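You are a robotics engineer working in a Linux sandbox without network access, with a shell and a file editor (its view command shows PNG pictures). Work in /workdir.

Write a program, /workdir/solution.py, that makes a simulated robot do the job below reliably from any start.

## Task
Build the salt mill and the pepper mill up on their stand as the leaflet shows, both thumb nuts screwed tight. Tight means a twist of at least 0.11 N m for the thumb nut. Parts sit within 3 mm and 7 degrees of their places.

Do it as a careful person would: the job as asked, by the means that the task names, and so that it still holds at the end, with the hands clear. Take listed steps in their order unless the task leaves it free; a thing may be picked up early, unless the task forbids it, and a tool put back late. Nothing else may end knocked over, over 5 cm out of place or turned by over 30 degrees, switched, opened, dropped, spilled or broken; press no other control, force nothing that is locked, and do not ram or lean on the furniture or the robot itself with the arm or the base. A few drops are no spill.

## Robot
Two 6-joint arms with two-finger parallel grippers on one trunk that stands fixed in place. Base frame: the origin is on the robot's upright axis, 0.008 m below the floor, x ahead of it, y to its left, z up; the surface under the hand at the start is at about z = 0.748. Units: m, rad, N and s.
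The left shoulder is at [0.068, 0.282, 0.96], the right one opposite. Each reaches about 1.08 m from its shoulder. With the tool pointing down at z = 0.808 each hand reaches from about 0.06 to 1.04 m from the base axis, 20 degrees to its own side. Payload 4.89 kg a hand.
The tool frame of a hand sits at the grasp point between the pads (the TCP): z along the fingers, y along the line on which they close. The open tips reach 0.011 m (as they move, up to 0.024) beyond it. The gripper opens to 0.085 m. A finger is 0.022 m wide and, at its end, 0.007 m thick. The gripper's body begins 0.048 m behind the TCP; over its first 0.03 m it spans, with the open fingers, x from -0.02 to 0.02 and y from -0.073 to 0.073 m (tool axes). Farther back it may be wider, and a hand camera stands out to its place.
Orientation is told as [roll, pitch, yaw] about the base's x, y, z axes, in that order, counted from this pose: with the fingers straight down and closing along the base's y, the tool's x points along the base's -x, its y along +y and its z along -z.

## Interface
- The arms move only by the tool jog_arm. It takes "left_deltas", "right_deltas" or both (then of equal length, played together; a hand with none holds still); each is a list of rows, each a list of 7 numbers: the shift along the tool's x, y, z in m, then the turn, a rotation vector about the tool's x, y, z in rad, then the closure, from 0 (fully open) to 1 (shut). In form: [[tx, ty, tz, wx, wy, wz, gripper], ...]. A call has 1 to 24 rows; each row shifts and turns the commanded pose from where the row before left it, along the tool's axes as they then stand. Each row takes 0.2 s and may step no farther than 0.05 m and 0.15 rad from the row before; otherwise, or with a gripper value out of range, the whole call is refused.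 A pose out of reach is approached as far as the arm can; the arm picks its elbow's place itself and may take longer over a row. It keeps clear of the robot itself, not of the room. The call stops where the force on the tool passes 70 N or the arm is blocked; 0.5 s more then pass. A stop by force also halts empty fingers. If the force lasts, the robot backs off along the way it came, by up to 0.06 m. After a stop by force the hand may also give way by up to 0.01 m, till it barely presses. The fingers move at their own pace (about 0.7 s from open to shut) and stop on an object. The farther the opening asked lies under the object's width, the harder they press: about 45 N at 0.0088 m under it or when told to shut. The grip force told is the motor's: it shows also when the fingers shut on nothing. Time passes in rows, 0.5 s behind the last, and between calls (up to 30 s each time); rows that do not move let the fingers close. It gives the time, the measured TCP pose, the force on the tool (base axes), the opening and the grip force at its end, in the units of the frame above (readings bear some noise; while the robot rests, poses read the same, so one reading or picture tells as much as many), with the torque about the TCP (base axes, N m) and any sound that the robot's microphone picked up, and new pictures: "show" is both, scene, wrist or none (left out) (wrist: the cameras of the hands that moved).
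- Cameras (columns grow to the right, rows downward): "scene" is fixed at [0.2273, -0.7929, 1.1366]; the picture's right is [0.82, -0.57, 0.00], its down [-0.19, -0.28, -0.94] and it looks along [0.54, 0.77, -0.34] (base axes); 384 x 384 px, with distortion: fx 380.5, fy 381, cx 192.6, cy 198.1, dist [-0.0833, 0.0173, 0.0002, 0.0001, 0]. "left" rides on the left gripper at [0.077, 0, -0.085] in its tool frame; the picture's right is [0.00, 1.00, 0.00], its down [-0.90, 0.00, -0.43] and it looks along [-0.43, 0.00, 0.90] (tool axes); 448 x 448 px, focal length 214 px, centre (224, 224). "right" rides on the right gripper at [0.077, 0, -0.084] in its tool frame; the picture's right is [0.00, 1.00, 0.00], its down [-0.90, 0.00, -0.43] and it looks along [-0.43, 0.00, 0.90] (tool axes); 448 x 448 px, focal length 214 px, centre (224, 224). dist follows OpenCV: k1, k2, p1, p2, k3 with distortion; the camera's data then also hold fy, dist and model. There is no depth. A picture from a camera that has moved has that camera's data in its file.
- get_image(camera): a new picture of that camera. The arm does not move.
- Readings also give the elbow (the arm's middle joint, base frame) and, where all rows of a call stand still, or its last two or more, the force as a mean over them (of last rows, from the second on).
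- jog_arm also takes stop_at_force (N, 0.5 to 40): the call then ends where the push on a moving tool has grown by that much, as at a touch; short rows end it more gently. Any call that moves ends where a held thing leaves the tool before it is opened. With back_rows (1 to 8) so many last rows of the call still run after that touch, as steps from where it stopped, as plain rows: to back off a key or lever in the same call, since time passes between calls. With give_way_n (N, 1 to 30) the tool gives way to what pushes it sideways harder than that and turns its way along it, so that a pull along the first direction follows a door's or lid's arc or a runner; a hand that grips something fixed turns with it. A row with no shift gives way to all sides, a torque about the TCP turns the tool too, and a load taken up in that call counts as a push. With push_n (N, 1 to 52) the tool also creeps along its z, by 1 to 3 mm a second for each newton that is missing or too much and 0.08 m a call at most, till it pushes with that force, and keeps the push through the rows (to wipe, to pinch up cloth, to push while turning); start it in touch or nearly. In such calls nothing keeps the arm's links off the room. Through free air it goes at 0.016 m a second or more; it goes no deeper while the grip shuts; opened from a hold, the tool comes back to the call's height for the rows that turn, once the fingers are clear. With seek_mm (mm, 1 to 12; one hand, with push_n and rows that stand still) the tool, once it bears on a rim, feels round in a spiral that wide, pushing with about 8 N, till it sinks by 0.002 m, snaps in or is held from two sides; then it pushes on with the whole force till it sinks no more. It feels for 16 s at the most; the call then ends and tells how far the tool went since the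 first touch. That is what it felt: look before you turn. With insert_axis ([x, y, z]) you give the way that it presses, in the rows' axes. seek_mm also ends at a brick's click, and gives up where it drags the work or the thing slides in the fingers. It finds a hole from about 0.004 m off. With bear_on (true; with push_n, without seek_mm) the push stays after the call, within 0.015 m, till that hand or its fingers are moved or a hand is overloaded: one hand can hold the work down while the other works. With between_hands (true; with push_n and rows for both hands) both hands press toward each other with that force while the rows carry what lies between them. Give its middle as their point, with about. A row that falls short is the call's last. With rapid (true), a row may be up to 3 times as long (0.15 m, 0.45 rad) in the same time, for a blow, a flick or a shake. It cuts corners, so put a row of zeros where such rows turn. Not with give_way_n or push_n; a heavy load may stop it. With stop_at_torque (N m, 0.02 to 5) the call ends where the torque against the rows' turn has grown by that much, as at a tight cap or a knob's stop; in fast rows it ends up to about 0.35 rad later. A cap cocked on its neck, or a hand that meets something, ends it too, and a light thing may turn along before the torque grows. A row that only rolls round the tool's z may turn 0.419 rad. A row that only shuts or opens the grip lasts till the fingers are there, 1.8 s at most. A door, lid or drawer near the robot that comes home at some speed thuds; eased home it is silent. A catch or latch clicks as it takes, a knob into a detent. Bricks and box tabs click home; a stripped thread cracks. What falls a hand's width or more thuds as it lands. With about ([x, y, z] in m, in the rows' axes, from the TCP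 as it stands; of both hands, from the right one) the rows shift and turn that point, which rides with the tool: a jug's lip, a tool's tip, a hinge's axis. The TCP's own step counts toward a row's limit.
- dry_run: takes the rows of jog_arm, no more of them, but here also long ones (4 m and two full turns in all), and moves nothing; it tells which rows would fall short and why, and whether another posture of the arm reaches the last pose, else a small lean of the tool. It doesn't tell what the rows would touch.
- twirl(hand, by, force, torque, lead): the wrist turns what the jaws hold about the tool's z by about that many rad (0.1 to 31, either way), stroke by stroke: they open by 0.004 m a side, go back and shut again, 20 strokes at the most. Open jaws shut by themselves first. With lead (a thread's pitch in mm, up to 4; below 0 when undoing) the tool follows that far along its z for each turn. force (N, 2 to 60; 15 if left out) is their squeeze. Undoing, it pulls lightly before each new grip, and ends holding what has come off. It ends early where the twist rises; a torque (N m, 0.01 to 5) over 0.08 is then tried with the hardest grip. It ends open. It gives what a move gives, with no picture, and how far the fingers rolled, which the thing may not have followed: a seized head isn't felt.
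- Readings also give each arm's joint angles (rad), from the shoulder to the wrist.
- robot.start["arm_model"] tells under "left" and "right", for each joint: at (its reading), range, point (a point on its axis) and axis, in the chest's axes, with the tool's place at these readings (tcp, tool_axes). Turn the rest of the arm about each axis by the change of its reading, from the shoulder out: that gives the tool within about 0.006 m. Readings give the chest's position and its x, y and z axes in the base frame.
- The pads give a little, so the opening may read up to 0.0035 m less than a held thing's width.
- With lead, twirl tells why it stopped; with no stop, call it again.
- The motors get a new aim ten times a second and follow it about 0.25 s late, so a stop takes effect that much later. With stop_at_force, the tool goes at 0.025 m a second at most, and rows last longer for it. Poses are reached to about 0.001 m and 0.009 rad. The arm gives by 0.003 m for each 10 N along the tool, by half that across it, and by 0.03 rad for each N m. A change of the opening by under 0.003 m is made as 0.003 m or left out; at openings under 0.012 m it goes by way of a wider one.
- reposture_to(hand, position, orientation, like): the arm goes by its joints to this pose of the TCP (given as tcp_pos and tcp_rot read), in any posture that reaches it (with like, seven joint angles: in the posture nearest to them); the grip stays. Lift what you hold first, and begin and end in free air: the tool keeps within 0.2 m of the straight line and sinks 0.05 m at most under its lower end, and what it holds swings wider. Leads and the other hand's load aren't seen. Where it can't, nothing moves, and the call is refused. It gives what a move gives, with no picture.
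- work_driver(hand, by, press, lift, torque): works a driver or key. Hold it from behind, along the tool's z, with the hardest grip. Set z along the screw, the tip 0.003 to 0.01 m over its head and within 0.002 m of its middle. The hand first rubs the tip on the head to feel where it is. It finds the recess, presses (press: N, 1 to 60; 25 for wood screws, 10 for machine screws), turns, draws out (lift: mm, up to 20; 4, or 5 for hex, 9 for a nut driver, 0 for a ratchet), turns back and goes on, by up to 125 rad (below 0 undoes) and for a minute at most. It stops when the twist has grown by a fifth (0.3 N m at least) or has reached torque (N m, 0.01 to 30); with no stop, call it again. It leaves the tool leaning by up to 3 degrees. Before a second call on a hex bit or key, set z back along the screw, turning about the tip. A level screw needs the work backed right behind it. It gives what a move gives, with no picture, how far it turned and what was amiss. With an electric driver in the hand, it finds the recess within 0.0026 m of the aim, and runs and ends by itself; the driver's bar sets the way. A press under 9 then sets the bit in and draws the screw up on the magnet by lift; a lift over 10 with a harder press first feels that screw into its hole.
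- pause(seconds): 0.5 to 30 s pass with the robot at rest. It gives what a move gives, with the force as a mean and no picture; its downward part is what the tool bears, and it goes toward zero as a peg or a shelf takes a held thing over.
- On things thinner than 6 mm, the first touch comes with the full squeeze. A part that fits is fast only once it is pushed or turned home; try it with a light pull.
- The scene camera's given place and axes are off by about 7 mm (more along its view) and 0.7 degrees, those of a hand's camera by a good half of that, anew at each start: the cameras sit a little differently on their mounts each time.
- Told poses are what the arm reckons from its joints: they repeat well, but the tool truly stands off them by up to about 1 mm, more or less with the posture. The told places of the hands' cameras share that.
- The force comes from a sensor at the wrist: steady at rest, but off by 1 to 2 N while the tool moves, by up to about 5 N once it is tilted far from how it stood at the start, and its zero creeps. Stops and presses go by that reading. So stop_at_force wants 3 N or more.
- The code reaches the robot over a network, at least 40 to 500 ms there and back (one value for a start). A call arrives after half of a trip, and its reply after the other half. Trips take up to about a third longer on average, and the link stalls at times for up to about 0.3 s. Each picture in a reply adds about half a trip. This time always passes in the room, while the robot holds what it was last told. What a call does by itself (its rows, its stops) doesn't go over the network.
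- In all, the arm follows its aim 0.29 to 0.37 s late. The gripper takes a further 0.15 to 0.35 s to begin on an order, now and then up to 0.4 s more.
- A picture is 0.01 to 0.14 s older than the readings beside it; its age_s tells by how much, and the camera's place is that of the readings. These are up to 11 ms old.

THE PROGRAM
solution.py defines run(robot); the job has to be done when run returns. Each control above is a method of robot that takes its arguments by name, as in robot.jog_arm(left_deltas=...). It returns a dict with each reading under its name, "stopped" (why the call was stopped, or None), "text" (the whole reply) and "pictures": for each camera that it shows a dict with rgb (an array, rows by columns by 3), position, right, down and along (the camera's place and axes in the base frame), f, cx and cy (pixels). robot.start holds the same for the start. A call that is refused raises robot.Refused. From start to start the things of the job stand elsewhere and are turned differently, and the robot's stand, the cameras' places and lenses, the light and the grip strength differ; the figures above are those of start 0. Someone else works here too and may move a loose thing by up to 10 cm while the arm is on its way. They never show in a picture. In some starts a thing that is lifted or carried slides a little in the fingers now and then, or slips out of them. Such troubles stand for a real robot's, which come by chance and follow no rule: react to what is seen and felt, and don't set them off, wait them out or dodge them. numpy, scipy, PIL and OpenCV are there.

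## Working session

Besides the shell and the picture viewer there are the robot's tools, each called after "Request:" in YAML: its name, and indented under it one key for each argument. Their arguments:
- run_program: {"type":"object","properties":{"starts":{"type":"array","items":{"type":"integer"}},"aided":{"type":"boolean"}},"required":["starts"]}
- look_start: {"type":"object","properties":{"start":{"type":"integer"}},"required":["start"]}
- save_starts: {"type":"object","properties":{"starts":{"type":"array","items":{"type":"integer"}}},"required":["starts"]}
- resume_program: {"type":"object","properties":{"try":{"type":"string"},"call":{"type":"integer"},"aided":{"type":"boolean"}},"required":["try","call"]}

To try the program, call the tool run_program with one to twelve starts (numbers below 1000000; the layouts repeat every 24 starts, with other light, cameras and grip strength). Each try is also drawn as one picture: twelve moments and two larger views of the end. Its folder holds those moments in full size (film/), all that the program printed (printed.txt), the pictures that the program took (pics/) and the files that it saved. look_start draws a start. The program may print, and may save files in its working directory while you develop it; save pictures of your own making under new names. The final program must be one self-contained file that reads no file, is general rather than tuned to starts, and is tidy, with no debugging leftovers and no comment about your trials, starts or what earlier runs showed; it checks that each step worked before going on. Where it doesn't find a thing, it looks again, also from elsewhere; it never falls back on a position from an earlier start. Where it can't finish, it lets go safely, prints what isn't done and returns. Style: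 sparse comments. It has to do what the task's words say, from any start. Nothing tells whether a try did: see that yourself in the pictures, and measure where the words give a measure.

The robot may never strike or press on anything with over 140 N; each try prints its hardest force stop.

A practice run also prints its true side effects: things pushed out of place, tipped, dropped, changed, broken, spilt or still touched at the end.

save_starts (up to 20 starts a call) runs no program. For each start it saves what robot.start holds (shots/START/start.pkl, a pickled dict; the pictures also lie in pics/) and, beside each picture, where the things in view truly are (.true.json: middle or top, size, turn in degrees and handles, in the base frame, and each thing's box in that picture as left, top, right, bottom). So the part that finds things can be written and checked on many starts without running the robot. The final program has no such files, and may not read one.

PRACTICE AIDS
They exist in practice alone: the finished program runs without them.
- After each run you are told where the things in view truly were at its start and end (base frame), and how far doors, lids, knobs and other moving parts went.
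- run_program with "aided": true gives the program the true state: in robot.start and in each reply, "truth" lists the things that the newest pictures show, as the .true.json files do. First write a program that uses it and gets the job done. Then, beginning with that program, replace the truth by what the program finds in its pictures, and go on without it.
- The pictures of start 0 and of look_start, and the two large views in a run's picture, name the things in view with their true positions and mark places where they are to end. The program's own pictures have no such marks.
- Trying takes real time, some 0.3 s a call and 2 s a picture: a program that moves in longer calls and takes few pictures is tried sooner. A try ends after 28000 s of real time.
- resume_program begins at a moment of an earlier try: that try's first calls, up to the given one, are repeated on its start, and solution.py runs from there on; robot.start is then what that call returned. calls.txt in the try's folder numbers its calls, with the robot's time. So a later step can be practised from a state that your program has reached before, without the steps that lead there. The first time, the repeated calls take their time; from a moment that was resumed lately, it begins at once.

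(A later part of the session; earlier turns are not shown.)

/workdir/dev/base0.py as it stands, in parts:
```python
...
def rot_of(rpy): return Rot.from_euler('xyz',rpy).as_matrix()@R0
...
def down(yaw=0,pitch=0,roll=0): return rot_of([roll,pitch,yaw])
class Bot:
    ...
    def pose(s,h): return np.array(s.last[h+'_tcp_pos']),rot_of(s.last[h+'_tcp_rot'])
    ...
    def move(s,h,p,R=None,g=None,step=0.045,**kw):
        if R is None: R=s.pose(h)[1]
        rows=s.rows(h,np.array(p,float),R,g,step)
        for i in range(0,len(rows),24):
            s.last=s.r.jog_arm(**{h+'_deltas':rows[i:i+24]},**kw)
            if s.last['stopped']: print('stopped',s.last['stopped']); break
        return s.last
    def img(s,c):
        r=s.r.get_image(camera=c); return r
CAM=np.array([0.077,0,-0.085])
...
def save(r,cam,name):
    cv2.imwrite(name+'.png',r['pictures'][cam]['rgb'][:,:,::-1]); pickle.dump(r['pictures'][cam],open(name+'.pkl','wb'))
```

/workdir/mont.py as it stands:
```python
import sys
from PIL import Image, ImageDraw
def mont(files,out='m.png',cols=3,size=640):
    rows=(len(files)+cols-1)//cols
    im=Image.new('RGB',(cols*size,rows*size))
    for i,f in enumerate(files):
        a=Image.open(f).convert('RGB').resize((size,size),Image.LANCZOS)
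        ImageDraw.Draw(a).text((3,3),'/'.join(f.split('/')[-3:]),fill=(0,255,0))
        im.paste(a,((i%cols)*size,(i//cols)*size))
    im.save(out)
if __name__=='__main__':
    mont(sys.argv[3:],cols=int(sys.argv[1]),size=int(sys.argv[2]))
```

View /workdir/m2.png

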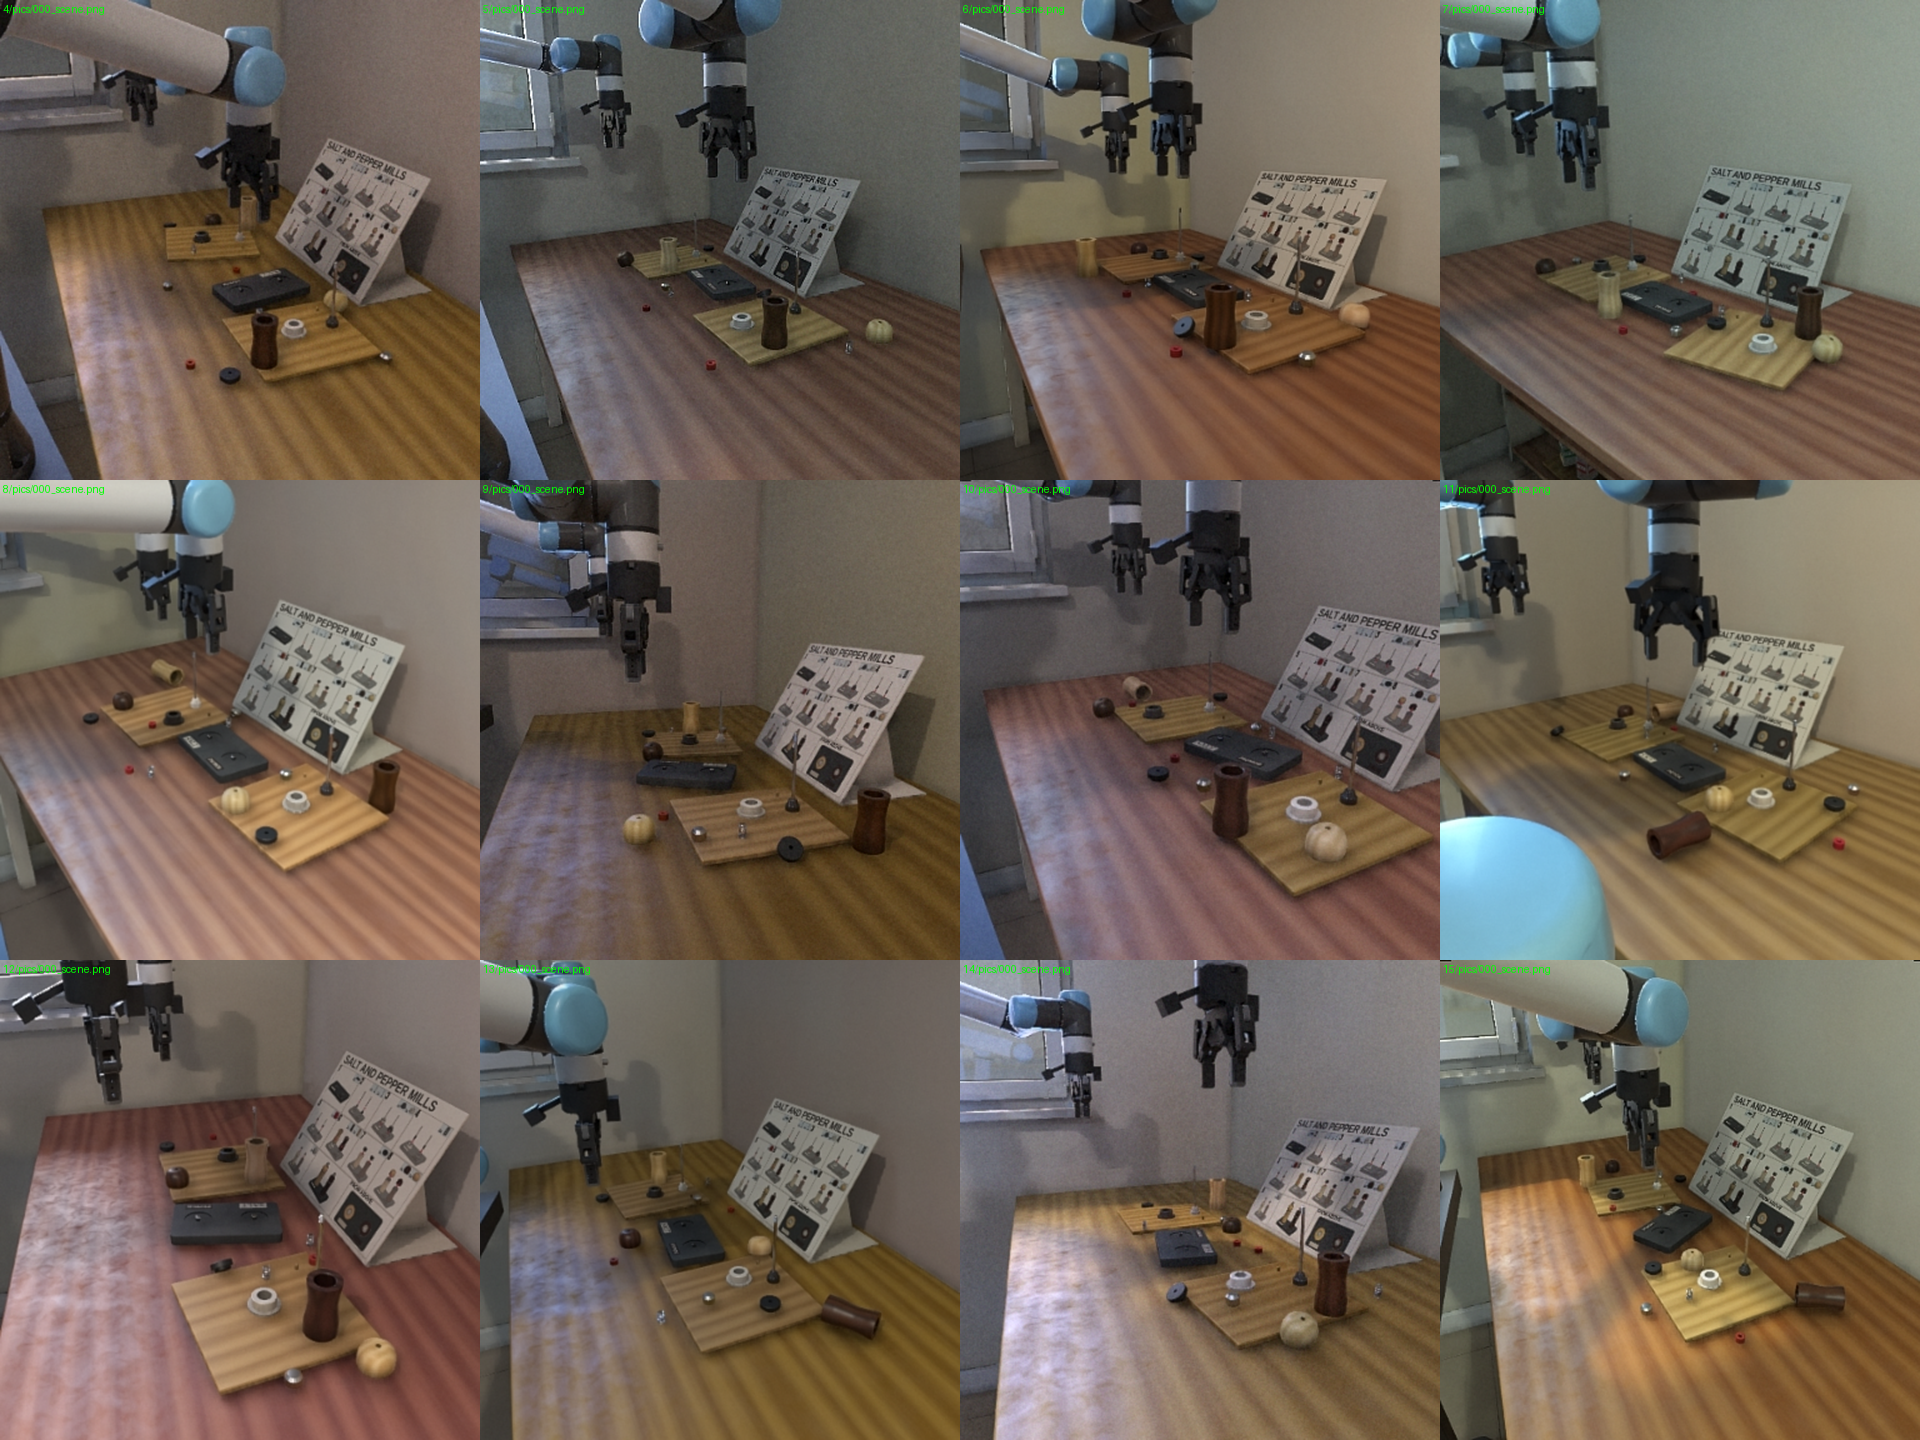

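View /workdir/m.png

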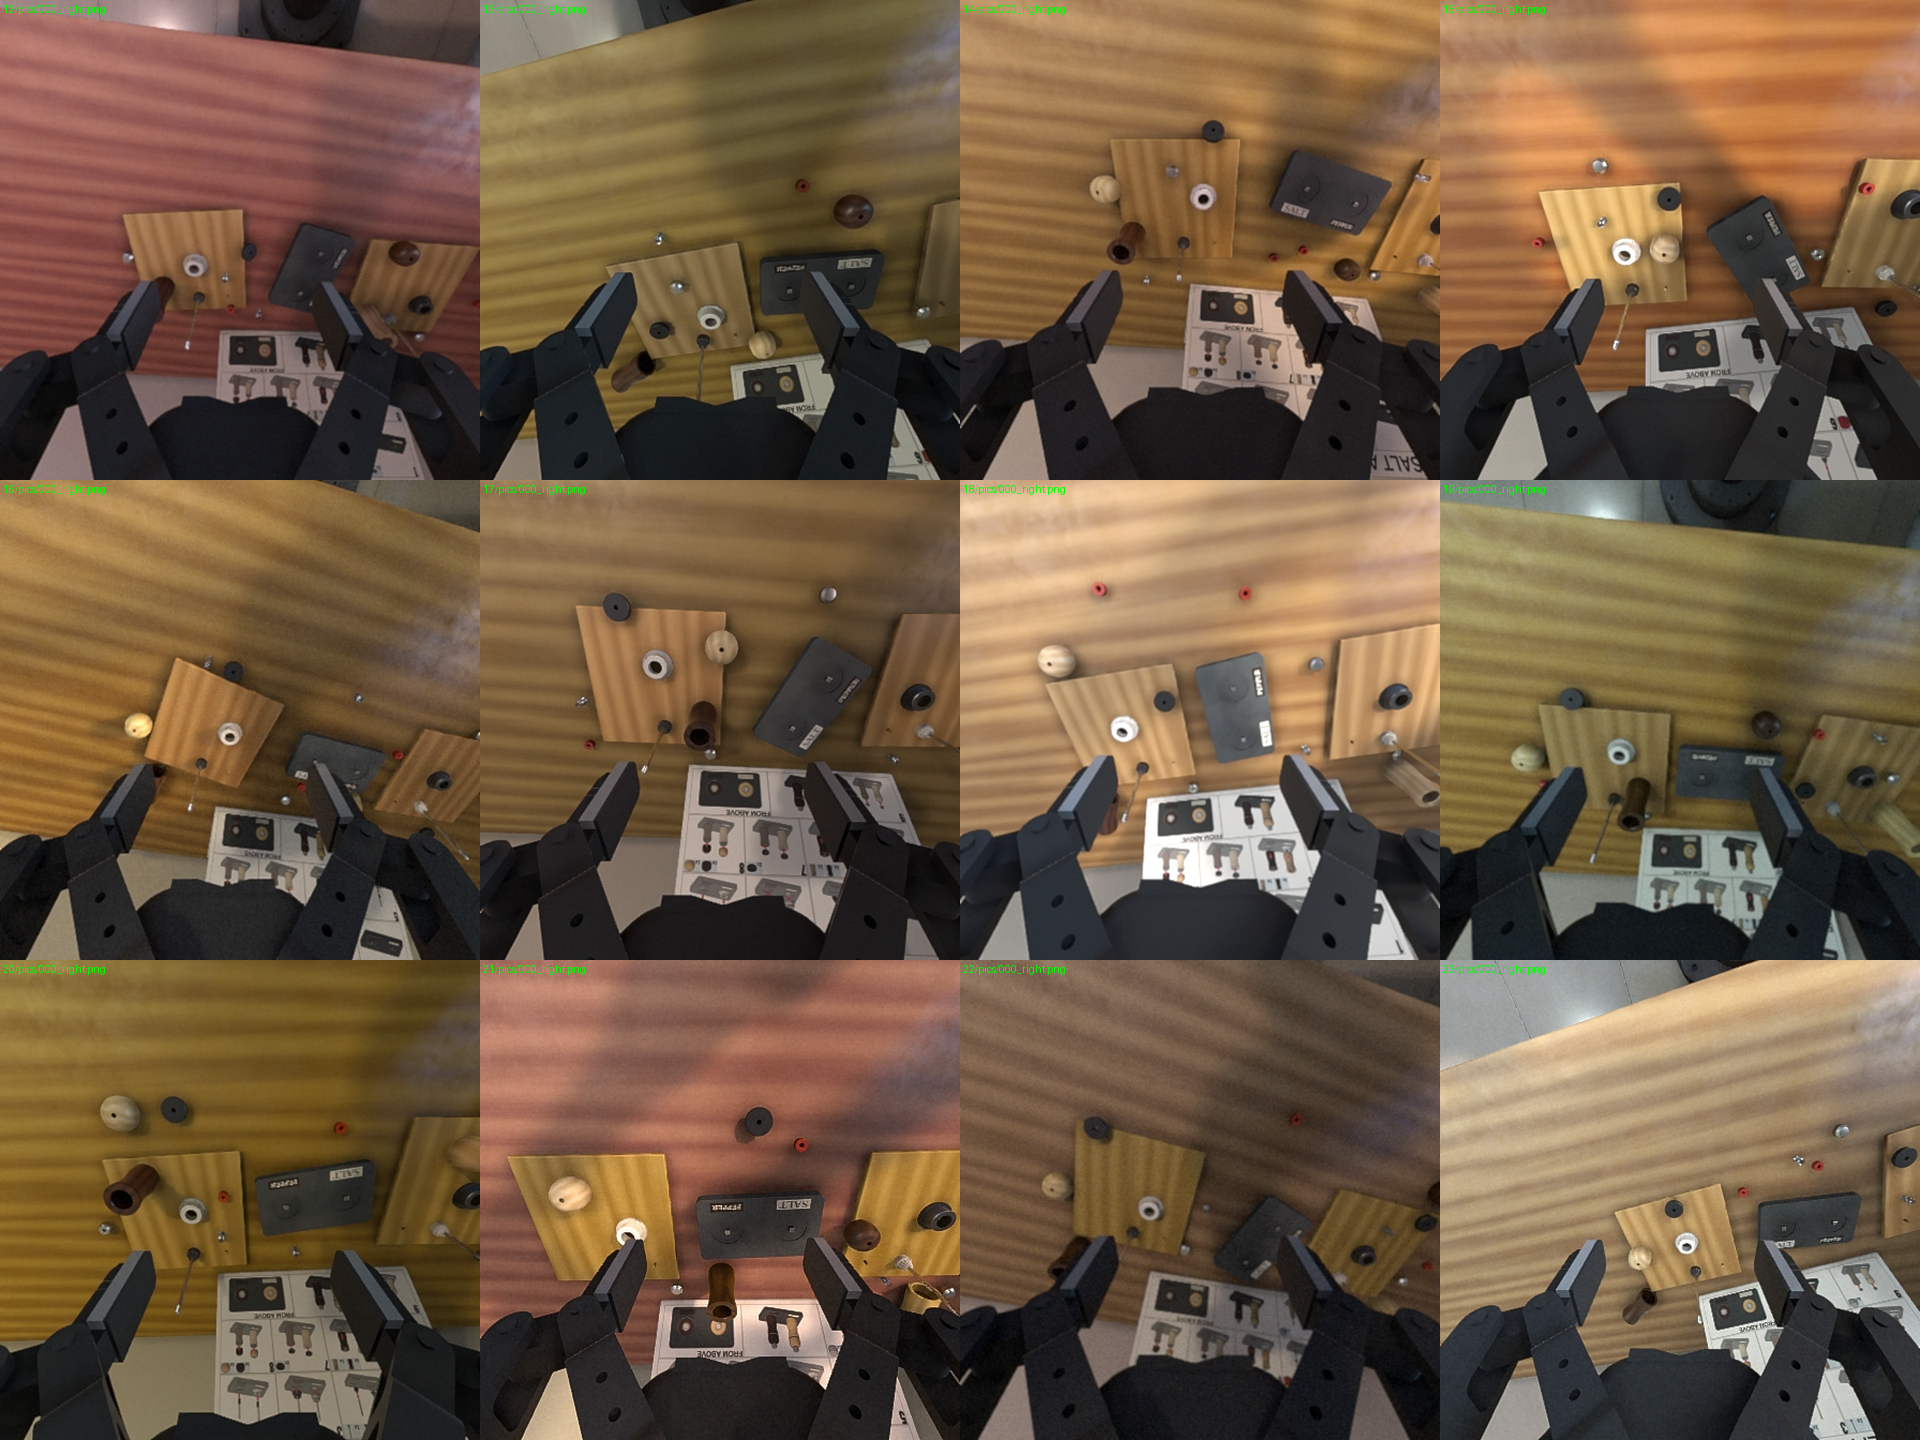

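```bash
cd /workdir; cat > dev/e1.py <<'E'
def run(robot):
    np.set_printoptions(suppress=True,precision=2,linewidth=150)
    b=Bot(robot); h='right'
    P=np.array([0.7,-0.1,0.95]);R=down(0.3)
    def rep(tag):
        p,Ra=b.pose(h); print(tag,(p-P)*1000,Rot.from_matrix(Ra@R.T).as_rotvec()*1000,b.last['time'],b.last[h+'_wrist_force'],b.last[h+'_torque'],b.last[h+'_width'])
    b.move(h,P,R); rep('move')
    for i in range(3):
        b.last=robot.jog_arm(right_deltas=[[0,0,0,0,0,0,0]]); rep('zero')
    b.last=robot.pause(seconds=1); rep('pause')
    for i in range(4):
        b.move(h,P,R); rep('again')
    for i in range(6):
        b.last=robot.jog_arm(right_deltas=[[*(R.T@[0.0003,0,0]),0,0,0,0]]); rep('x+.3')
    for i in range(6):
        b.last=robot.jog_arm(right_deltas=[[*(R.T@[-0.0003,0,0]),0,0,0,0]]); rep('x-.3')
    for i in range(4):
        b.last=robot.jog_arm(right_deltas=[[*(R.T@[0,0.0003,0]),0,0,0,0]]); rep('y+.3')
    for i in range(4):
        b.last=robot.jog_arm(right_deltas=[[*(R.T@[0,-0.0003,0]),0,0,0,0]]); rep('y-.3')
    for i in range(4):
        b.last=robot.jog_arm(right_deltas=[[0,0,0.005,0,0,0,0]]); rep('down5')
    for i in range(2):
        b.last=robot.jog_arm(right_deltas=[[0,0,-0.01,0,0,0,0]]); rep('up10')
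    for g in [0.1,0.2,0.3,0.4,0.5,0.6,0.7,0.8,0.9,0.95,1.0,0.9,0.8]:
        b.last=robot.jog_arm(right_deltas=[[0,0,0,0,0,0,g]],show='wrist'); print(g,b.last[h+'_width'],b.last[h+'_gripper_force'],b.last['time'])
        save(b.last,h,f'g{g}')
    print(b.last.keys()); print({k:v for k,v in b.last['pictures'][h].items() if k!='rgb'})
E
cat dev/base0.py dev/e1.py > solution.py
```

```text
(no output)
```

Request:
run_program:
  starts: [0]
  aided: true

```text
start 0: the program ran to its end; ended at 60 s after 48 calls; force stops 0; side effects: none; picture: runs/006_start0/film.png
truly, at the start (base frame, m): slate mill stand middle [0.753, -0.1, 0.762], turned -88.0 degrees; white burr shaft middle [0.789, 0.154, 0.831], turned -78.0 degrees; white burr ring middle [0.785, -0.321, 0.77], turned 92.0 degrees; coil spring middle [0.749, 0.266, 0.771], turned 138.0 degrees; red bush middle [0.499, -0.071, 0.753], turned 81.0 degrees; pale mill body middle [0.87, -0.059, 0.792], turned -5.0 degrees; black shaft guide middle [0.556, 0.181, 0.755], turned -23.0 degrees; pale mill head middle [0.678, -0.426, 0.775], turned -158.0 degrees; grey burr shaft middle [0.886, -0.329, 0.831], turned -87.0 degrees; grey burr ring middle [0.705, 0.134, 0.77], turned -78.0 degrees; coil spring middle [0.633, -0.061, 0.759], turned 87.0 degrees; red bush middle [0.476, -0.355, 0.753], turned -67.0 degrees; dark mill body middle [0.882, -0.134, 0.792], turned 178.0 degrees; black shaft guide middle [0.726, -0.359, 0.768], turned 116.0 degrees; dark mill head middle [0.705, 0.055, 0.778], turned -133.0 degrees; thumb nut middle [0.864, 0.303, 0.757], turned -147.0 degrees
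truly, at the end (base frame, m): slate mill stand middle [0.753, -0.1, 0.762], turned -88.0 degrees; white burr shaft middle [0.789, 0.154, 0.831], turned -78.0 degrees; white burr ring middle [0.785, -0.321, 0.77], turned 92.0 degrees; coil spring middle [0.749, 0.266, 0.771], turned 138.0 degrees; red bush middle [0.499, -0.071, 0.753], turned 81.0 degrees; pale mill body middle [0.87, -0.059, 0.792], turned -5.0 degrees; black shaft guide middle [0.556, 0.181, 0.755], turned -23.0 degrees; pale mill head middle [0.678, -0.426, 0.775], turned -158.0 degrees; grey burr shaft middle [0.886, -0.329, 0.831], turned -87.0 degrees; grey burr ring middle [0.705, 0.134, 0.77], turned -78.0 degrees; coil spring middle [0.633, -0.061, 0.759], turned 87.0 degrees; red bush middle [0.476, -0.355, 0.753], turned -67.0 degrees; dark mill body middle [0.882, -0.134, 0.792], turned 178.0 degrees; black shaft guide middle [0.726, -0.359, 0.768], turned 116.0 degrees; dark mill head middle [0.705, 0.055, 0.778], turned -133.0 degrees; thumb nut middle [0.864, 0.303, 0.757], turned -147.0 degrees
.1] [0.03, 0.04, -0.01] 0.0852
x-.3 [ 0.4 -0.1  0.1] [-2.28 -2.8  -1.  ] 21.6 [0.3, 0.0, 0.0] [-0.01, 0.04, 0.0] 0.0852
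x-.3 [ 0.4 -0.1  0.1] [-2.28 -2.8  -1.  ] 22.7 [0.1, -0.2, 0.1] [0.01, 0.0, 0.0] 0.0852
x-.3 [-0.5  0.9  0.3] [-2.28 -2.8  -1.  ] 23.7 [0.3, -0.1, 0.1] [0.0, 0.04, -0.01] 0.0852
y+.3 [-0.5  0.8  0.2] [-2.28 -2.8  -1.  ] 24.8 [0.6, 0.1, 0.0] [-0.02, 0.06, 0.0] 0.0852
y+.3 [-0.5  0.9  0.2] [-2.28 -2.8  -1.  ] 25.9 [0.4, 0.0, 0.2] [-0.02, 0.04, -0.01] 0.0852
y+.3 [-0.5  0.9  0.2] [-2.28 -2.8  -1.  ] 26.9 [0.4, -0.1, 0.4] [0.0, 0.05, -0.01] 0.0852
y+.3 [0.1 1.4 0. ] [-2.28 -2.8  -1.  ] 28.0 [0.3, 0.0, -0.1] [-0.01, 0.03, 0.0] 0.0852
y-.3 [0.1 1.4 0. ] [-2.28 -2.8  -1.  ] 29.0 [0.3, -0.1, 0.0] [0.0, 0.02, 0.0] 0.0852
y-.3 [-0.3  0.6  0.1] [-2.28 -2.8  -1.  ] 30.1 [0.2, -0.2, 0.0] [0.0, 0.02, -0.01] 0.0852
y-.3 [-0.4  0.7  0.1] [-2.28 -2.8  -1.  ] 31.2 [0.2, -0.3, -0.2] [0.01, 0.02, -0.01] 0.0852
y-.3 [-0.4  0.7  0. ] [-2.28 -2.8  -1.  ] 32.2 [0.2, -0.2, 0.1] [0.0, 0.01, -0.01] 0.0852
down5 [-0.3  0.8 -4.2] [-2.28 -2.8  -1.  ] 33.3 [0.7, -0.1, -0.2] [0.0, 0.09, 0.0] 0.0852
down5 [-0.6  0.6 -9.3] [-2.28 -2.8  -1.  ] 34.4 [0.3, 0.1, 0.3] [-0.03, 0.04, 0.0] 0.0852
down5 [ -0.4   0.6 -14.4] [-2.28 -2.8  -1.  ] 35.4 [-0.1, 0.3, 0.3] [-0.07, -0.03, 0.0] 0.0852
down5 [ -0.4   0.8 -20.1] [-2.28 -2.8  -1.  ] 36.5 [0.1, 0.2, 0.7] [-0.05, 0.0, 0.01] 0.0852
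up10 [ -0.4   0.7 -10. ] [-2.28 -2.8  -1.  ] 37.5 [0.4, -0.1, -0.4] [0.0, 0.05, -0.01] 0.0852
up10 [-0.4  0.6  0.5] [-2.28 -2.8  -1.  ] 38.6 [0.0, 0.3, 0.0] [-0.06, -0.01, -0.01] 0.0852
0.1 0.0772 0.1 40.1
0.2 0.0684 0.0 41.5
0.3 0.0592 0.1 43.1
0.4 0.0512 0.1 44.7
0.5 0.0424 0.0 46.3
0.6 0.0344 0.0 47.8
0.7 0.0252 0.1 49.2
0.8 0.0172 0.1 50.8
0.9 0.0084 0.1 52.4
0.95 0.0032 0.1 54.4
1.0 0.0 35.9 56.2
0.9 0.008 0.1 57.8
0.8 0.0168 0.0 59.3
dict_keys(['stopped', 'text', 'time', 'left_tcp_pos', 'left_tcp_rot', 'left_wrist_force', 'left_mean force', 'left_torque', 'left_width', 'left_gripper_force', 'left_joint angles', 'left_elbow', 'right_tcp_pos', 'right_tcp_rot', 'right_wrist_force', 'right_mean force', 'right_torque', 'right_width', 'right_gripper_force', 'right_joint angles', 'right_elbow', "right joints allow a turn about the tool's z of", 'chest position', 'chest axes', 'truth', 'pictures'])
{'position': array([ 0.63, -0.12,  1.04]), 'right': array([-0.29,  0.96, -0.  ]), 'down': array([0.86, 0.27, 0.43]), 'along': array([ 0.41,  0.12, -0.9 ]), 'f': 213.5, 'cx': 224.0, 'cy': 224.0, 'age_s': 0.034}
```

```bash
cd /workdir; cat $(ls -d runs/* | tail -1)/printed.txt
```

```text
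move [0.2 0.4 0.2] [-3.46  1.03 -1.  ] 1.8 [-0.1, 0.1, 0.1] [-0.01, -0.03, -0.02] 0.0852
zero [0.2 0.1 0. ] [-2.57 -1.84 -1.  ] 2.8 [0.1, -0.1, -0.4] [-0.01, 0.01, -0.01] 0.0852
zero [0.2 0.1 0. ] [-2.57 -1.84 -1.  ] 3.9 [0.0, 0.1, -0.3] [-0.02, -0.01, -0.01] 0.0852
zero [0.2 0.2 0. ] [-2.57 -1.84 -1.  ] 4.9 [-0.2, 0.1, -0.4] [-0.03, -0.03, -0.01] 0.0852
pause [0.2 0.1 0. ] [-2.57 -1.84 -1.  ] 6.7 [0.1, -0.1, -0.5] [-0.01, 0.01, -0.01] 0.0852
again [ 0.1  0.1 -0.1] [ 1.98  3.75 -2.  ] 7.8 [0.0, 0.2, 0.1] [-0.04, -0.02, -0.02] 0.0852
again [0.4 0.1 0. ] [-3.22 -3.1   7.  ] 8.8 [0.2, -0.2, -0.1] [0.01, 0.02, 0.0] 0.0852
again [-0.1 -0.5  0. ] [ 1.69  4.71 -2.01] 9.9 [-0.2, 0.0, -0.2] [0.0, -0.03, -0.01] 0.0852
again [-0.3  0.6  0.1] [-2.28 -2.8  -1.  ] 11.0 [0.3, -0.1, -0.1] [0.0, 0.03, 0.0] 0.0852
x+.3 [0.5 0.  0.3] [-2.28 -2.8  -1.  ] 12.0 [0.0, -0.1, 0.0] [0.0, 0.0, 0.0] 0.0852
x+.3 [0.5 0.  0.3] [-2.28 -2.8  -1.  ] 13.1 [-0.1, 0.1, -0.1] [-0.02, -0.01, 0.0] 0.0852
x+.3 [0.5 0.  0.3] [-2.28 -2.8  -1.  ] 14.2 [0.1, -0.1, -0.1] [0.0, 0.01, 0.0] 0.0852
x+.3 [0.5 0.  0.3] [-2.28 -2.8  -1.  ] 15.2 [0.2, -0.1, -0.3] [0.0, 0.03, 0.0] 0.0852
x+.3 [ 1.8  0.4 -0.2] [-2.28 -2.8  -1.  ] 16.3 [0.1, 0.1, 0.1] [-0.03, 0.01, 0.01] 0.0852
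x+.3 [ 1.8  0.4 -0.1] [-2.28 -2.8  -1.  ] 17.4 [0.0, 0.0, 0.1] [-0.02, 0.0, 0.01] 0.0852
x-.3 [ 1.8  0.5 -0.1] [-2.28 -2.8  -1.  ] 18.4 [0.3, -0.1, -0.1] [0.0, 0.03, 0.01] 0.0852
x-.3 [ 1.8  0.5 -0.1] [-2.28 -2.8  -1.  ] 19.5 [0.2, -0.1, 0.1] [-0.02, 0.03, 0.01] 0.0852
x-.3 [ 0.5 -0.1  0.1] [-2.28 -2.8  -1.  ] 20.5 [0.4, -0.3, 0.1] [0.03, 0.04, -0.01] 0.0852
x-.3 [ 0.4 -0.1  0.1] [-2.28 -2.8  -1.  ] 21.6 [0.3, 0.0, 0.0] [-0.01, 0.04, 0.0] 0.0852
x-.3 [ 0.4 -0.1  0.1] [-2.28 -2.8  -1.  ] 22.7 [0.1, -0.2, 0.1] [0.01, 0.0, 0.0] 0.0852
x-.3 [-0.5  0.9  0.3] [-2.28 -2.8  -1.  ] 23.7 [0.3, -0.1, 0.1] [0.0, 0.04, -0.01] 0.0852
y+.3 [-0.5  0.8  0.2] [-2.28 -2.8  -1.  ] 24.8 [0.6, 0.1, 0.0] [-0.02, 0.06, 0.0] 0.0852
y+.3 [-0.5  0.9  0.2] [-2.28 -2.8  -1.  ] 25.9 [0.4, 0.0, 0.2] [-0.02, 0.04, -0.01] 0.0852
y+.3 [-0.5  0.9  0.2] [-2.28 -2.8  -1.  ] 26.9 [0.4, -0.1, 0.4] [0.0, 0.05, -0.01] 0.0852
y+.3 [0.1 1.4 0. ] [-2.28 -2.8  -1.  ] 28.0 [0.3, 0.0, -0.1] [-0.01, 0.03, 0.0] 0.0852
y-.3 [0.1 1.4 0. ] [-2.28 -2.8  -1.  ] 29.0 [0.3, -0.1, 0.0] [0.0, 0.02, 0.0] 0.0852
y-.3 [-0.3  0.6  0.1] [-2.28 -2.8  -1.  ] 30.1 [0.2, -0.2, 0.0] [0.0, 0.02, -0.01] 0.0852
y-.3 [-0.4  0.7  0.1] [-2.28 -2.8  -1.  ] 31.2 [0.2, -0.3, -0.2] [0.01, 0.02, -0.01] 0.0852
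y-.3 [-0.4  0.7  0. ] [-2.28 -2.8  -1.  ] 32.2 [0.2, -0.2, 0.1] [0.0, 0.01, -0.01] 0.0852
down5 [-0.3  0.8 -4.2] [-2.28 -2.8  -1.  ] 33.3 [0.7, -0.1, -0.2] [0.0, 0.09, 0.0] 0.0852
down5 [-0.6  0.6 -9.3] [-2.28 -2.8  -1.  ] 34.4 [0.3, 0.1, 0.3] [-0.03, 0.04, 0.0] 0.0852
down5 [ -0.4   0.6 -14.4] [-2.28 -2.8  -1.  ] 35.4 [-0.1, 0.3, 0.3] [-0.07, -0.03, 0.0] 0.0852
down5 [ -0.4   0.8 -20.1] [-2.28 -2.8  -1.  ] 36.5 [0.1, 0.2, 0.7] [-0.05, 0.0, 0.01] 0.0852
up10 [ -0.4   0.7 -10. ] [-2.28 -2.8  -1.  ] 37.5 [0.4, -0.1, -0.4] [0.0, 0.05, -0.01] 0.0852
up10 [-0.4  0.6  0.5] [-2.28 -2.8  -1.  ] 38.6 [0.0, 0.3, 0.0] [-0.06, -0.01, -0.01] 0.0852
0.1 0.0772 0.1 40.1
0.2 0.0684 0.0 41.5
0.3 0.0592 0.1 43.1
0.4 0.0512 0.1 44.7
0.5 0.0424 0.0 46.3
0.6 0.0344 0.0 47.8
0.7 0.0252 0.1 49.2
0.8 0.0172 0.1 50.8
0.9 0.0084 0.1 52.4
0.95 0.0032 0.1 54.4
1.0 0.0 35.9 56.2
0.9 0.008 0.1 57.8
0.8 0.0168 0.0 59.3
dict_keys(['stopped', 'text', 'time', 'left_tcp_pos', 'left_tcp_rot', 'left_wrist_force', 'left_mean force', 'left_torque', 'left_width', 'left_gripper_force', 'left_joint angles', 'left_elbow', 'right_tcp_pos', 'right_tcp_rot', 'right_wrist_force', 'right_mean force', 'right_torque', 'right_width', 'right_gripper_force', 'right_joint angles', 'right_elbow', "right joints allow a turn about the tool's z of", 'chest position', 'chest axes', 'truth', 'pictures'])
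{'position': array([ 0.63, -0.12,  1.04]), 'right': array([-0.29,  0.96, -0.  ]), 'down': array([0.86, 0.27, 0.43]), 'along': array([ 0.41,  0.12, -0.9 ]), 'f': 213.5, 'cx': 224.0, 'cy': 224.0, 'age_s': 0.034}
```

```bash
cd /workdir; python3 - <<'E'
import pickle,numpy as np
exec(open('dev/base0.py').read())
np.set_printoptions(suppress=True,precision=4,linewidth=150)
for s in range(0,24,2):
    d=pickle.load(open(f'shots/{s}/start.pkl','rb'))
    for h in ['right']:
        c=d['pictures'][h]; R=rot_of(d[h+'_tcp_rot']); p=np.array(d[h+'_tcp_pos'])
        print(s,h,R.T@(c['position']-p),R.T@c['along'],R.T@c['right'],c['f'],c['cx'],c.get('dist'),p,d['left_tcp_pos'],d['chest position'])
E
cat > dev/e1.py <<'E'
def tipz(w): return 0.0105+np.sqrt(0.0571**2-(w/2-0.0049)**2)-0.043
def run(robot):
    np.set_printoptions(suppress=True,precision=4,linewidth=150)
    b=Bot(robot)
    T=robot.start['truth']
    h,o='right','left'
    def grip(w):
        b.g[h]=float(np.clip(1-w/0.0853,0,1)); b.last=robot.jog_arm(right_deltas=[[0,0,0,0,0,0,b.g[h]]]*2)
    # observer: z toward -y, camera toward the robot
    Ro=down(0,0,-np.pi/2)
    b.move(o,[0.65,0.2,1.1],Ro); print(b.pose(o),b.last['left_joint angles'])
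    cam=b.pose(o)[0]+Ro@CAM
    T.append(dict(name='nut',centre=[0.672,-0.291,0.757],size=[0.023]*3,foot_top_z=[0.748,0.767]))
    for i,depth in [(8,0.03),(2,0.008),(10,0.008),(4,0.005),(12,0.012),(13,0.005),(16,0.011)]:
        t=T[i]; c=np.array(t['centre']); w=t['size'][0] if i!=8 else 0.006
        p=np.array([c[0],c[1],t['foot_top_z'][1]-depth+tipz(w)])
        R=down(1.57 if i in (12,) else 0.7 if i in(16,2,13) else 0)
        b.move(h,[p[0],p[1],1.0],R); grip(w+0.02)
        if i==16:
            b.move(h,p+[0,0,0.04],R); save(b.img(h),h,'nutpos')
        b.move(h,p,R,stop_at_force=8); grip(max(0,w-0.02)); print(t['name'],b.last['right_width'],b.last['right_gripper_force'])
        b.move(h,[p[0],p[1],1.1],R)
        L=t['foot_top_z'][1]-t['foot_top_z'][0]; ext=tipz(w)-depth+L
        # side view
        if b.last['right_width']>0.001:
            d=0.16 if i in(8,12) else 0.10
            q=cam+[0.0,-d,ext-L/2]
            b.move(h,q+[0,-0.1,0],down(0)); b.move(h,q,down(0),stop_at_force=10); save(b.img(o),o,f'side{i:02d}');save(b.img(h),h,f'own{i:02d}')
            if i==8:
                b.move(h,cam+[0,-d,ext-0.01],down(0)); b.move(h,cam+[0,-0.06,ext-0.01],down(0),stop_at_force=10); save(b.img(o),o,f'side{i:02d}b')
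            b.move(h,q+[0,-0.15,0],down(0))
            Rh=down(0,0,np.pi/2-0.25)
            b.move(h,cam+[0,-0.2,0]-Rh[:,2]*ext,Rh); b.move(h,cam+[0,-0.075,0]-Rh[:,2]*ext,Rh,stop_at_force=15); save(b.img(o),o,f'under{i:02d}')
            b.move(h,cam+[0,-0.2,0]-Rh[:,2]*ext,Rh)
        b.move(h,[p[0],p[1],1.1],R); b.move(h,p+[0,0,0.02],R); b.move(h,p,R,stop_at_force=8); grip(w+0.02); b.move(h,[p[0],p[1],1.0],R)
    b.move(h,cam+[0,-0.3,-0.09],down(0)); save(b.img(o),o,'grip0')
    b.move(h,cam+[0,-0.3,-0.09],down(-np.pi/2)); save(b.img(o),o,'grip1')
    grip(0.085); save(b.img(o),o,'grip2')
    grip(0.015); save(b.img(o),o,'grip3')
E
cat dev/base0.py dev/e1.py > solution.py
```

```text
0 right [ 0.0771 -0.0004 -0.0851] [-0.4299 -0.0027  0.9028] [-0.0011  1.      0.0024] 213.5 224.0 None [ 0.5366 -0.1624  1.0337] [0.526, 0.3125, 1.0042] [-0.0001, -0.0001, 0.9599]
2 right [ 0.0771 -0.0007 -0.085 ] [-0.4298 -0.0015  0.903 ] [-0.0006  1.      0.0015] 213.5 224.0 None [ 0.6551 -0.2386  0.9888] [0.5201, 0.2096, 1.0235] [-0.0001, 0.0, 0.9603]
4 right [ 0.077  -0.0006 -0.085 ] [-0.4299 -0.0003  0.9029] [-0.0012  1.     -0.0003] 213.5 224.0 None [ 0.5737 -0.263   1.0112] [0.6304, 0.3254, 1.0697] [-0.0, 0.0001, 0.9601]
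6 right [ 0.0772 -0.0009 -0.0849] [-0.4307  0.001   0.9025] [ 0.0006  1.     -0.0007] 213.5 224.0 None [ 0.5422 -0.1425  1.03  ] [0.5766, 0.3006, 1.017] [-0.0, 0.0, 0.9599]
8 right [ 0.0773 -0.0002 -0.0851] [-0.4296  0.0003  0.9031] [ 0.0004  1.     -0.0002] 213.5 224.0 None [ 0.5781 -0.1857  1.0907] [0.6572, 0.2629, 1.0134] [-0.0, -0.0, 0.9601]
10 right [ 0.0774 -0.0004 -0.0848] [-0.4308  0.0018  0.9024] [ 0.0001  1.     -0.002 ] 213.5 224.0 None [ 0.5451 -0.1294  1.0256] [0.6598, 0.3813, 1.0339] [-0.0002, 0.0001, 0.9599]
12 right [ 0.0773 -0.0003 -0.0848] [-0.4302 -0.0002  0.9027] [0.0002 1.     0.0004] 213.5 224.0 None [ 0.514  -0.2228  1.0961] [0.6783, 0.31, 1.0027] [-0.0001, 0.0, 0.96]
14 right [ 0.0787 -0.0005 -0.0844] [-0.4293  0.0005  0.9031] [-0.0008  1.     -0.001 ] 213.5 224.0 None [ 0.6164 -0.2426  1.0889] [0.5286, 0.3591, 1.0269] [0.0, 0.0001, 0.9601]
16 right [ 0.0774 -0.0003 -0.0849] [-0.4297 -0.0013  0.903 ] [-0.0001  1.      0.0014] 213.5 224.0 None [ 0.5185 -0.2124  1.0637] [0.5616, 0.3254, 1.0539] [0.0, -0.0, 0.9601]
18 right [ 0.0772 -0.0004 -0.0852] [-0.4309  0.0004  0.9024] [ 0.0002  1.     -0.0004] 213.5 224.0 None [ 0.6003 -0.1414  1.0539] [0.5944, 0.3652, 1.069] [-0.0, 0.0, 0.9603]
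20 right [ 0.0774 -0.0004 -0.0847] [-0.4311 -0.0019  0.9023] [-0.0005  1.      0.0018] 213.5 224.0 None [ 0.5251 -0.1955  1.0739] [0.6582, 0.2781, 1.0451] [-0.0001, -0.0001, 0.9601]
22 right [ 0.077  -0.0002 -0.0849] [-0.4298  0.0001  0.9029] [0.0013 1.     0.0005] 213.5 224.0 None [ 0.5755 -0.1802  1.0756] [0.6952, 0.3959, 0.9959] [0.0001, 0.0001, 0.9602]
```

Request:
run_program:
  starts: [0]
  aided: true

```text
start 0: the program ran to its end; ended at 356 s after 147 calls; force stops 0; side effects: none; picture: runs/007_start0/film.png
truly, at the start (base frame, m): slate mill stand middle [0.753, -0.1, 0.762], turned -88.0 degrees; white burr shaft middle [0.789, 0.154, 0.831], turned -78.0 degrees; white burr ring middle [0.785, -0.321, 0.77], turned 92.0 degrees; coil spring middle [0.749, 0.266, 0.771], turned 138.0 degrees; red bush middle [0.499, -0.071, 0.753], turned 81.0 degrees; pale mill body middle [0.87, -0.059, 0.792], turned -5.0 degrees; black shaft guide middle [0.556, 0.181, 0.755], turned -23.0 degrees; pale mill head middle [0.678, -0.426, 0.775], turned -158.0 degrees; grey burr shaft middle [0.886, -0.329, 0.831], turned -87.0 degrees; grey burr ring middle [0.705, 0.134, 0.77], turned -78.0 degrees; coil spring middle [0.633, -0.061, 0.759], turned 87.0 degrees; red bush middle [0.476, -0.355, 0.753], turned -67.0 degrees; dark mill body middle [0.882, -0.134, 0.792], turned 178.0 degrees; black shaft guide middle [0.726, -0.359, 0.768], turned 116.0 degrees; dark mill head middle [0.705, 0.055, 0.778], turned -133.0 degrees; thumb nut middle [0.864, 0.303, 0.757], turned -147.0 degrees
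truly, at the end (base frame, m): slate mill stand middle [0.753, -0.1, 0.762], turned -88.0 degrees; white burr shaft middle [0.789, 0.154, 0.831], turned -78.0 degrees; white burr ring middle [0.785, -0.321, 0.77], turned 93.0 degrees; coil spring middle [0.749, 0.266, 0.771], turned 138.0 degrees; red bush middle [0.5, -0.071, 0.753], turned 84.0 degrees; pale mill body middle [0.87, -0.059, 0.792], turned -5.0 degrees; black shaft guide middle [0.556, 0.181, 0.755], turned -23.0 degrees; pale mill head middle [0.678, -0.426, 0.775], turned -159.0 degrees; grey burr shaft middle [0.886, -0.329, 0.831], turned -86.0 degrees; grey burr ring middle [0.705, 0.134, 0.77], turned -78.0 degrees; coil spring middle [0.632, -0.061, 0.759], turned 92.0 degrees; red bush middle [0.476, -0.355, 0.753], turned -67.0 degrees; dark mill body middle [0.881, -0.135, 0.792], turned 178.0 degrees; black shaft guide middle [0.726, -0.359, 0.768], turned 117.0 degrees; dark mill head middle [0.705, 0.055, 0.778], turned -133.0 degrees; thumb nut middle [0.864, 0.303, 0.757], turned -147.0 degrees
(array([0.6499, 0.1995, 1.1008]), array([[-1.    ,  0.0039,  0.009 ],
       [-0.009 ,  0.0068, -0.9999],
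       [-0.004 , -1.    , -0.0068]])) [-0.267, 0.494, 0.0, 1.421, 0.368, 0.258, -1.55]
grey burr shaft 0.006 43.3
white burr ring 0.038 37.2
coil spring 0.0112 44.7
red bush 0.0176 44.5
dark mill body 0.048 45.5
black shaft guide 0.0384 44.4
nut 0.0228 45.1
stopped stopped in row 3 (right hand): the held thing left the tool; the commanded pose is now the measured one
stopped stopped in row 1 (right hand): the force on the tool changed by as much as was asked; the commanded pose now lies on the row's line, as far along as the tool got
```

```bash
cd /workdir; python3 -c "
from PIL import Image
import glob
P='runs/007_start0/'
fs=sorted(glob.glob(P+'side*.png'))+sorted(glob.glob(P+'under*.png'))
im=Image.new('RGB',(4*480,4*400))
for i,f in enumerate(fs):
    a=Image.open(f).crop((224-108,50,224+108,230)).resize((480,400),Image.LANCZOS); im.paste(a,((i%4)*480,(i//4)*400))
im.save('m2.png')
"; python3 mont.py 4 448 runs/007_start0/grip*.png runs/007_start0/own{08,10,12,16}.png
```

```text
(no output)
```

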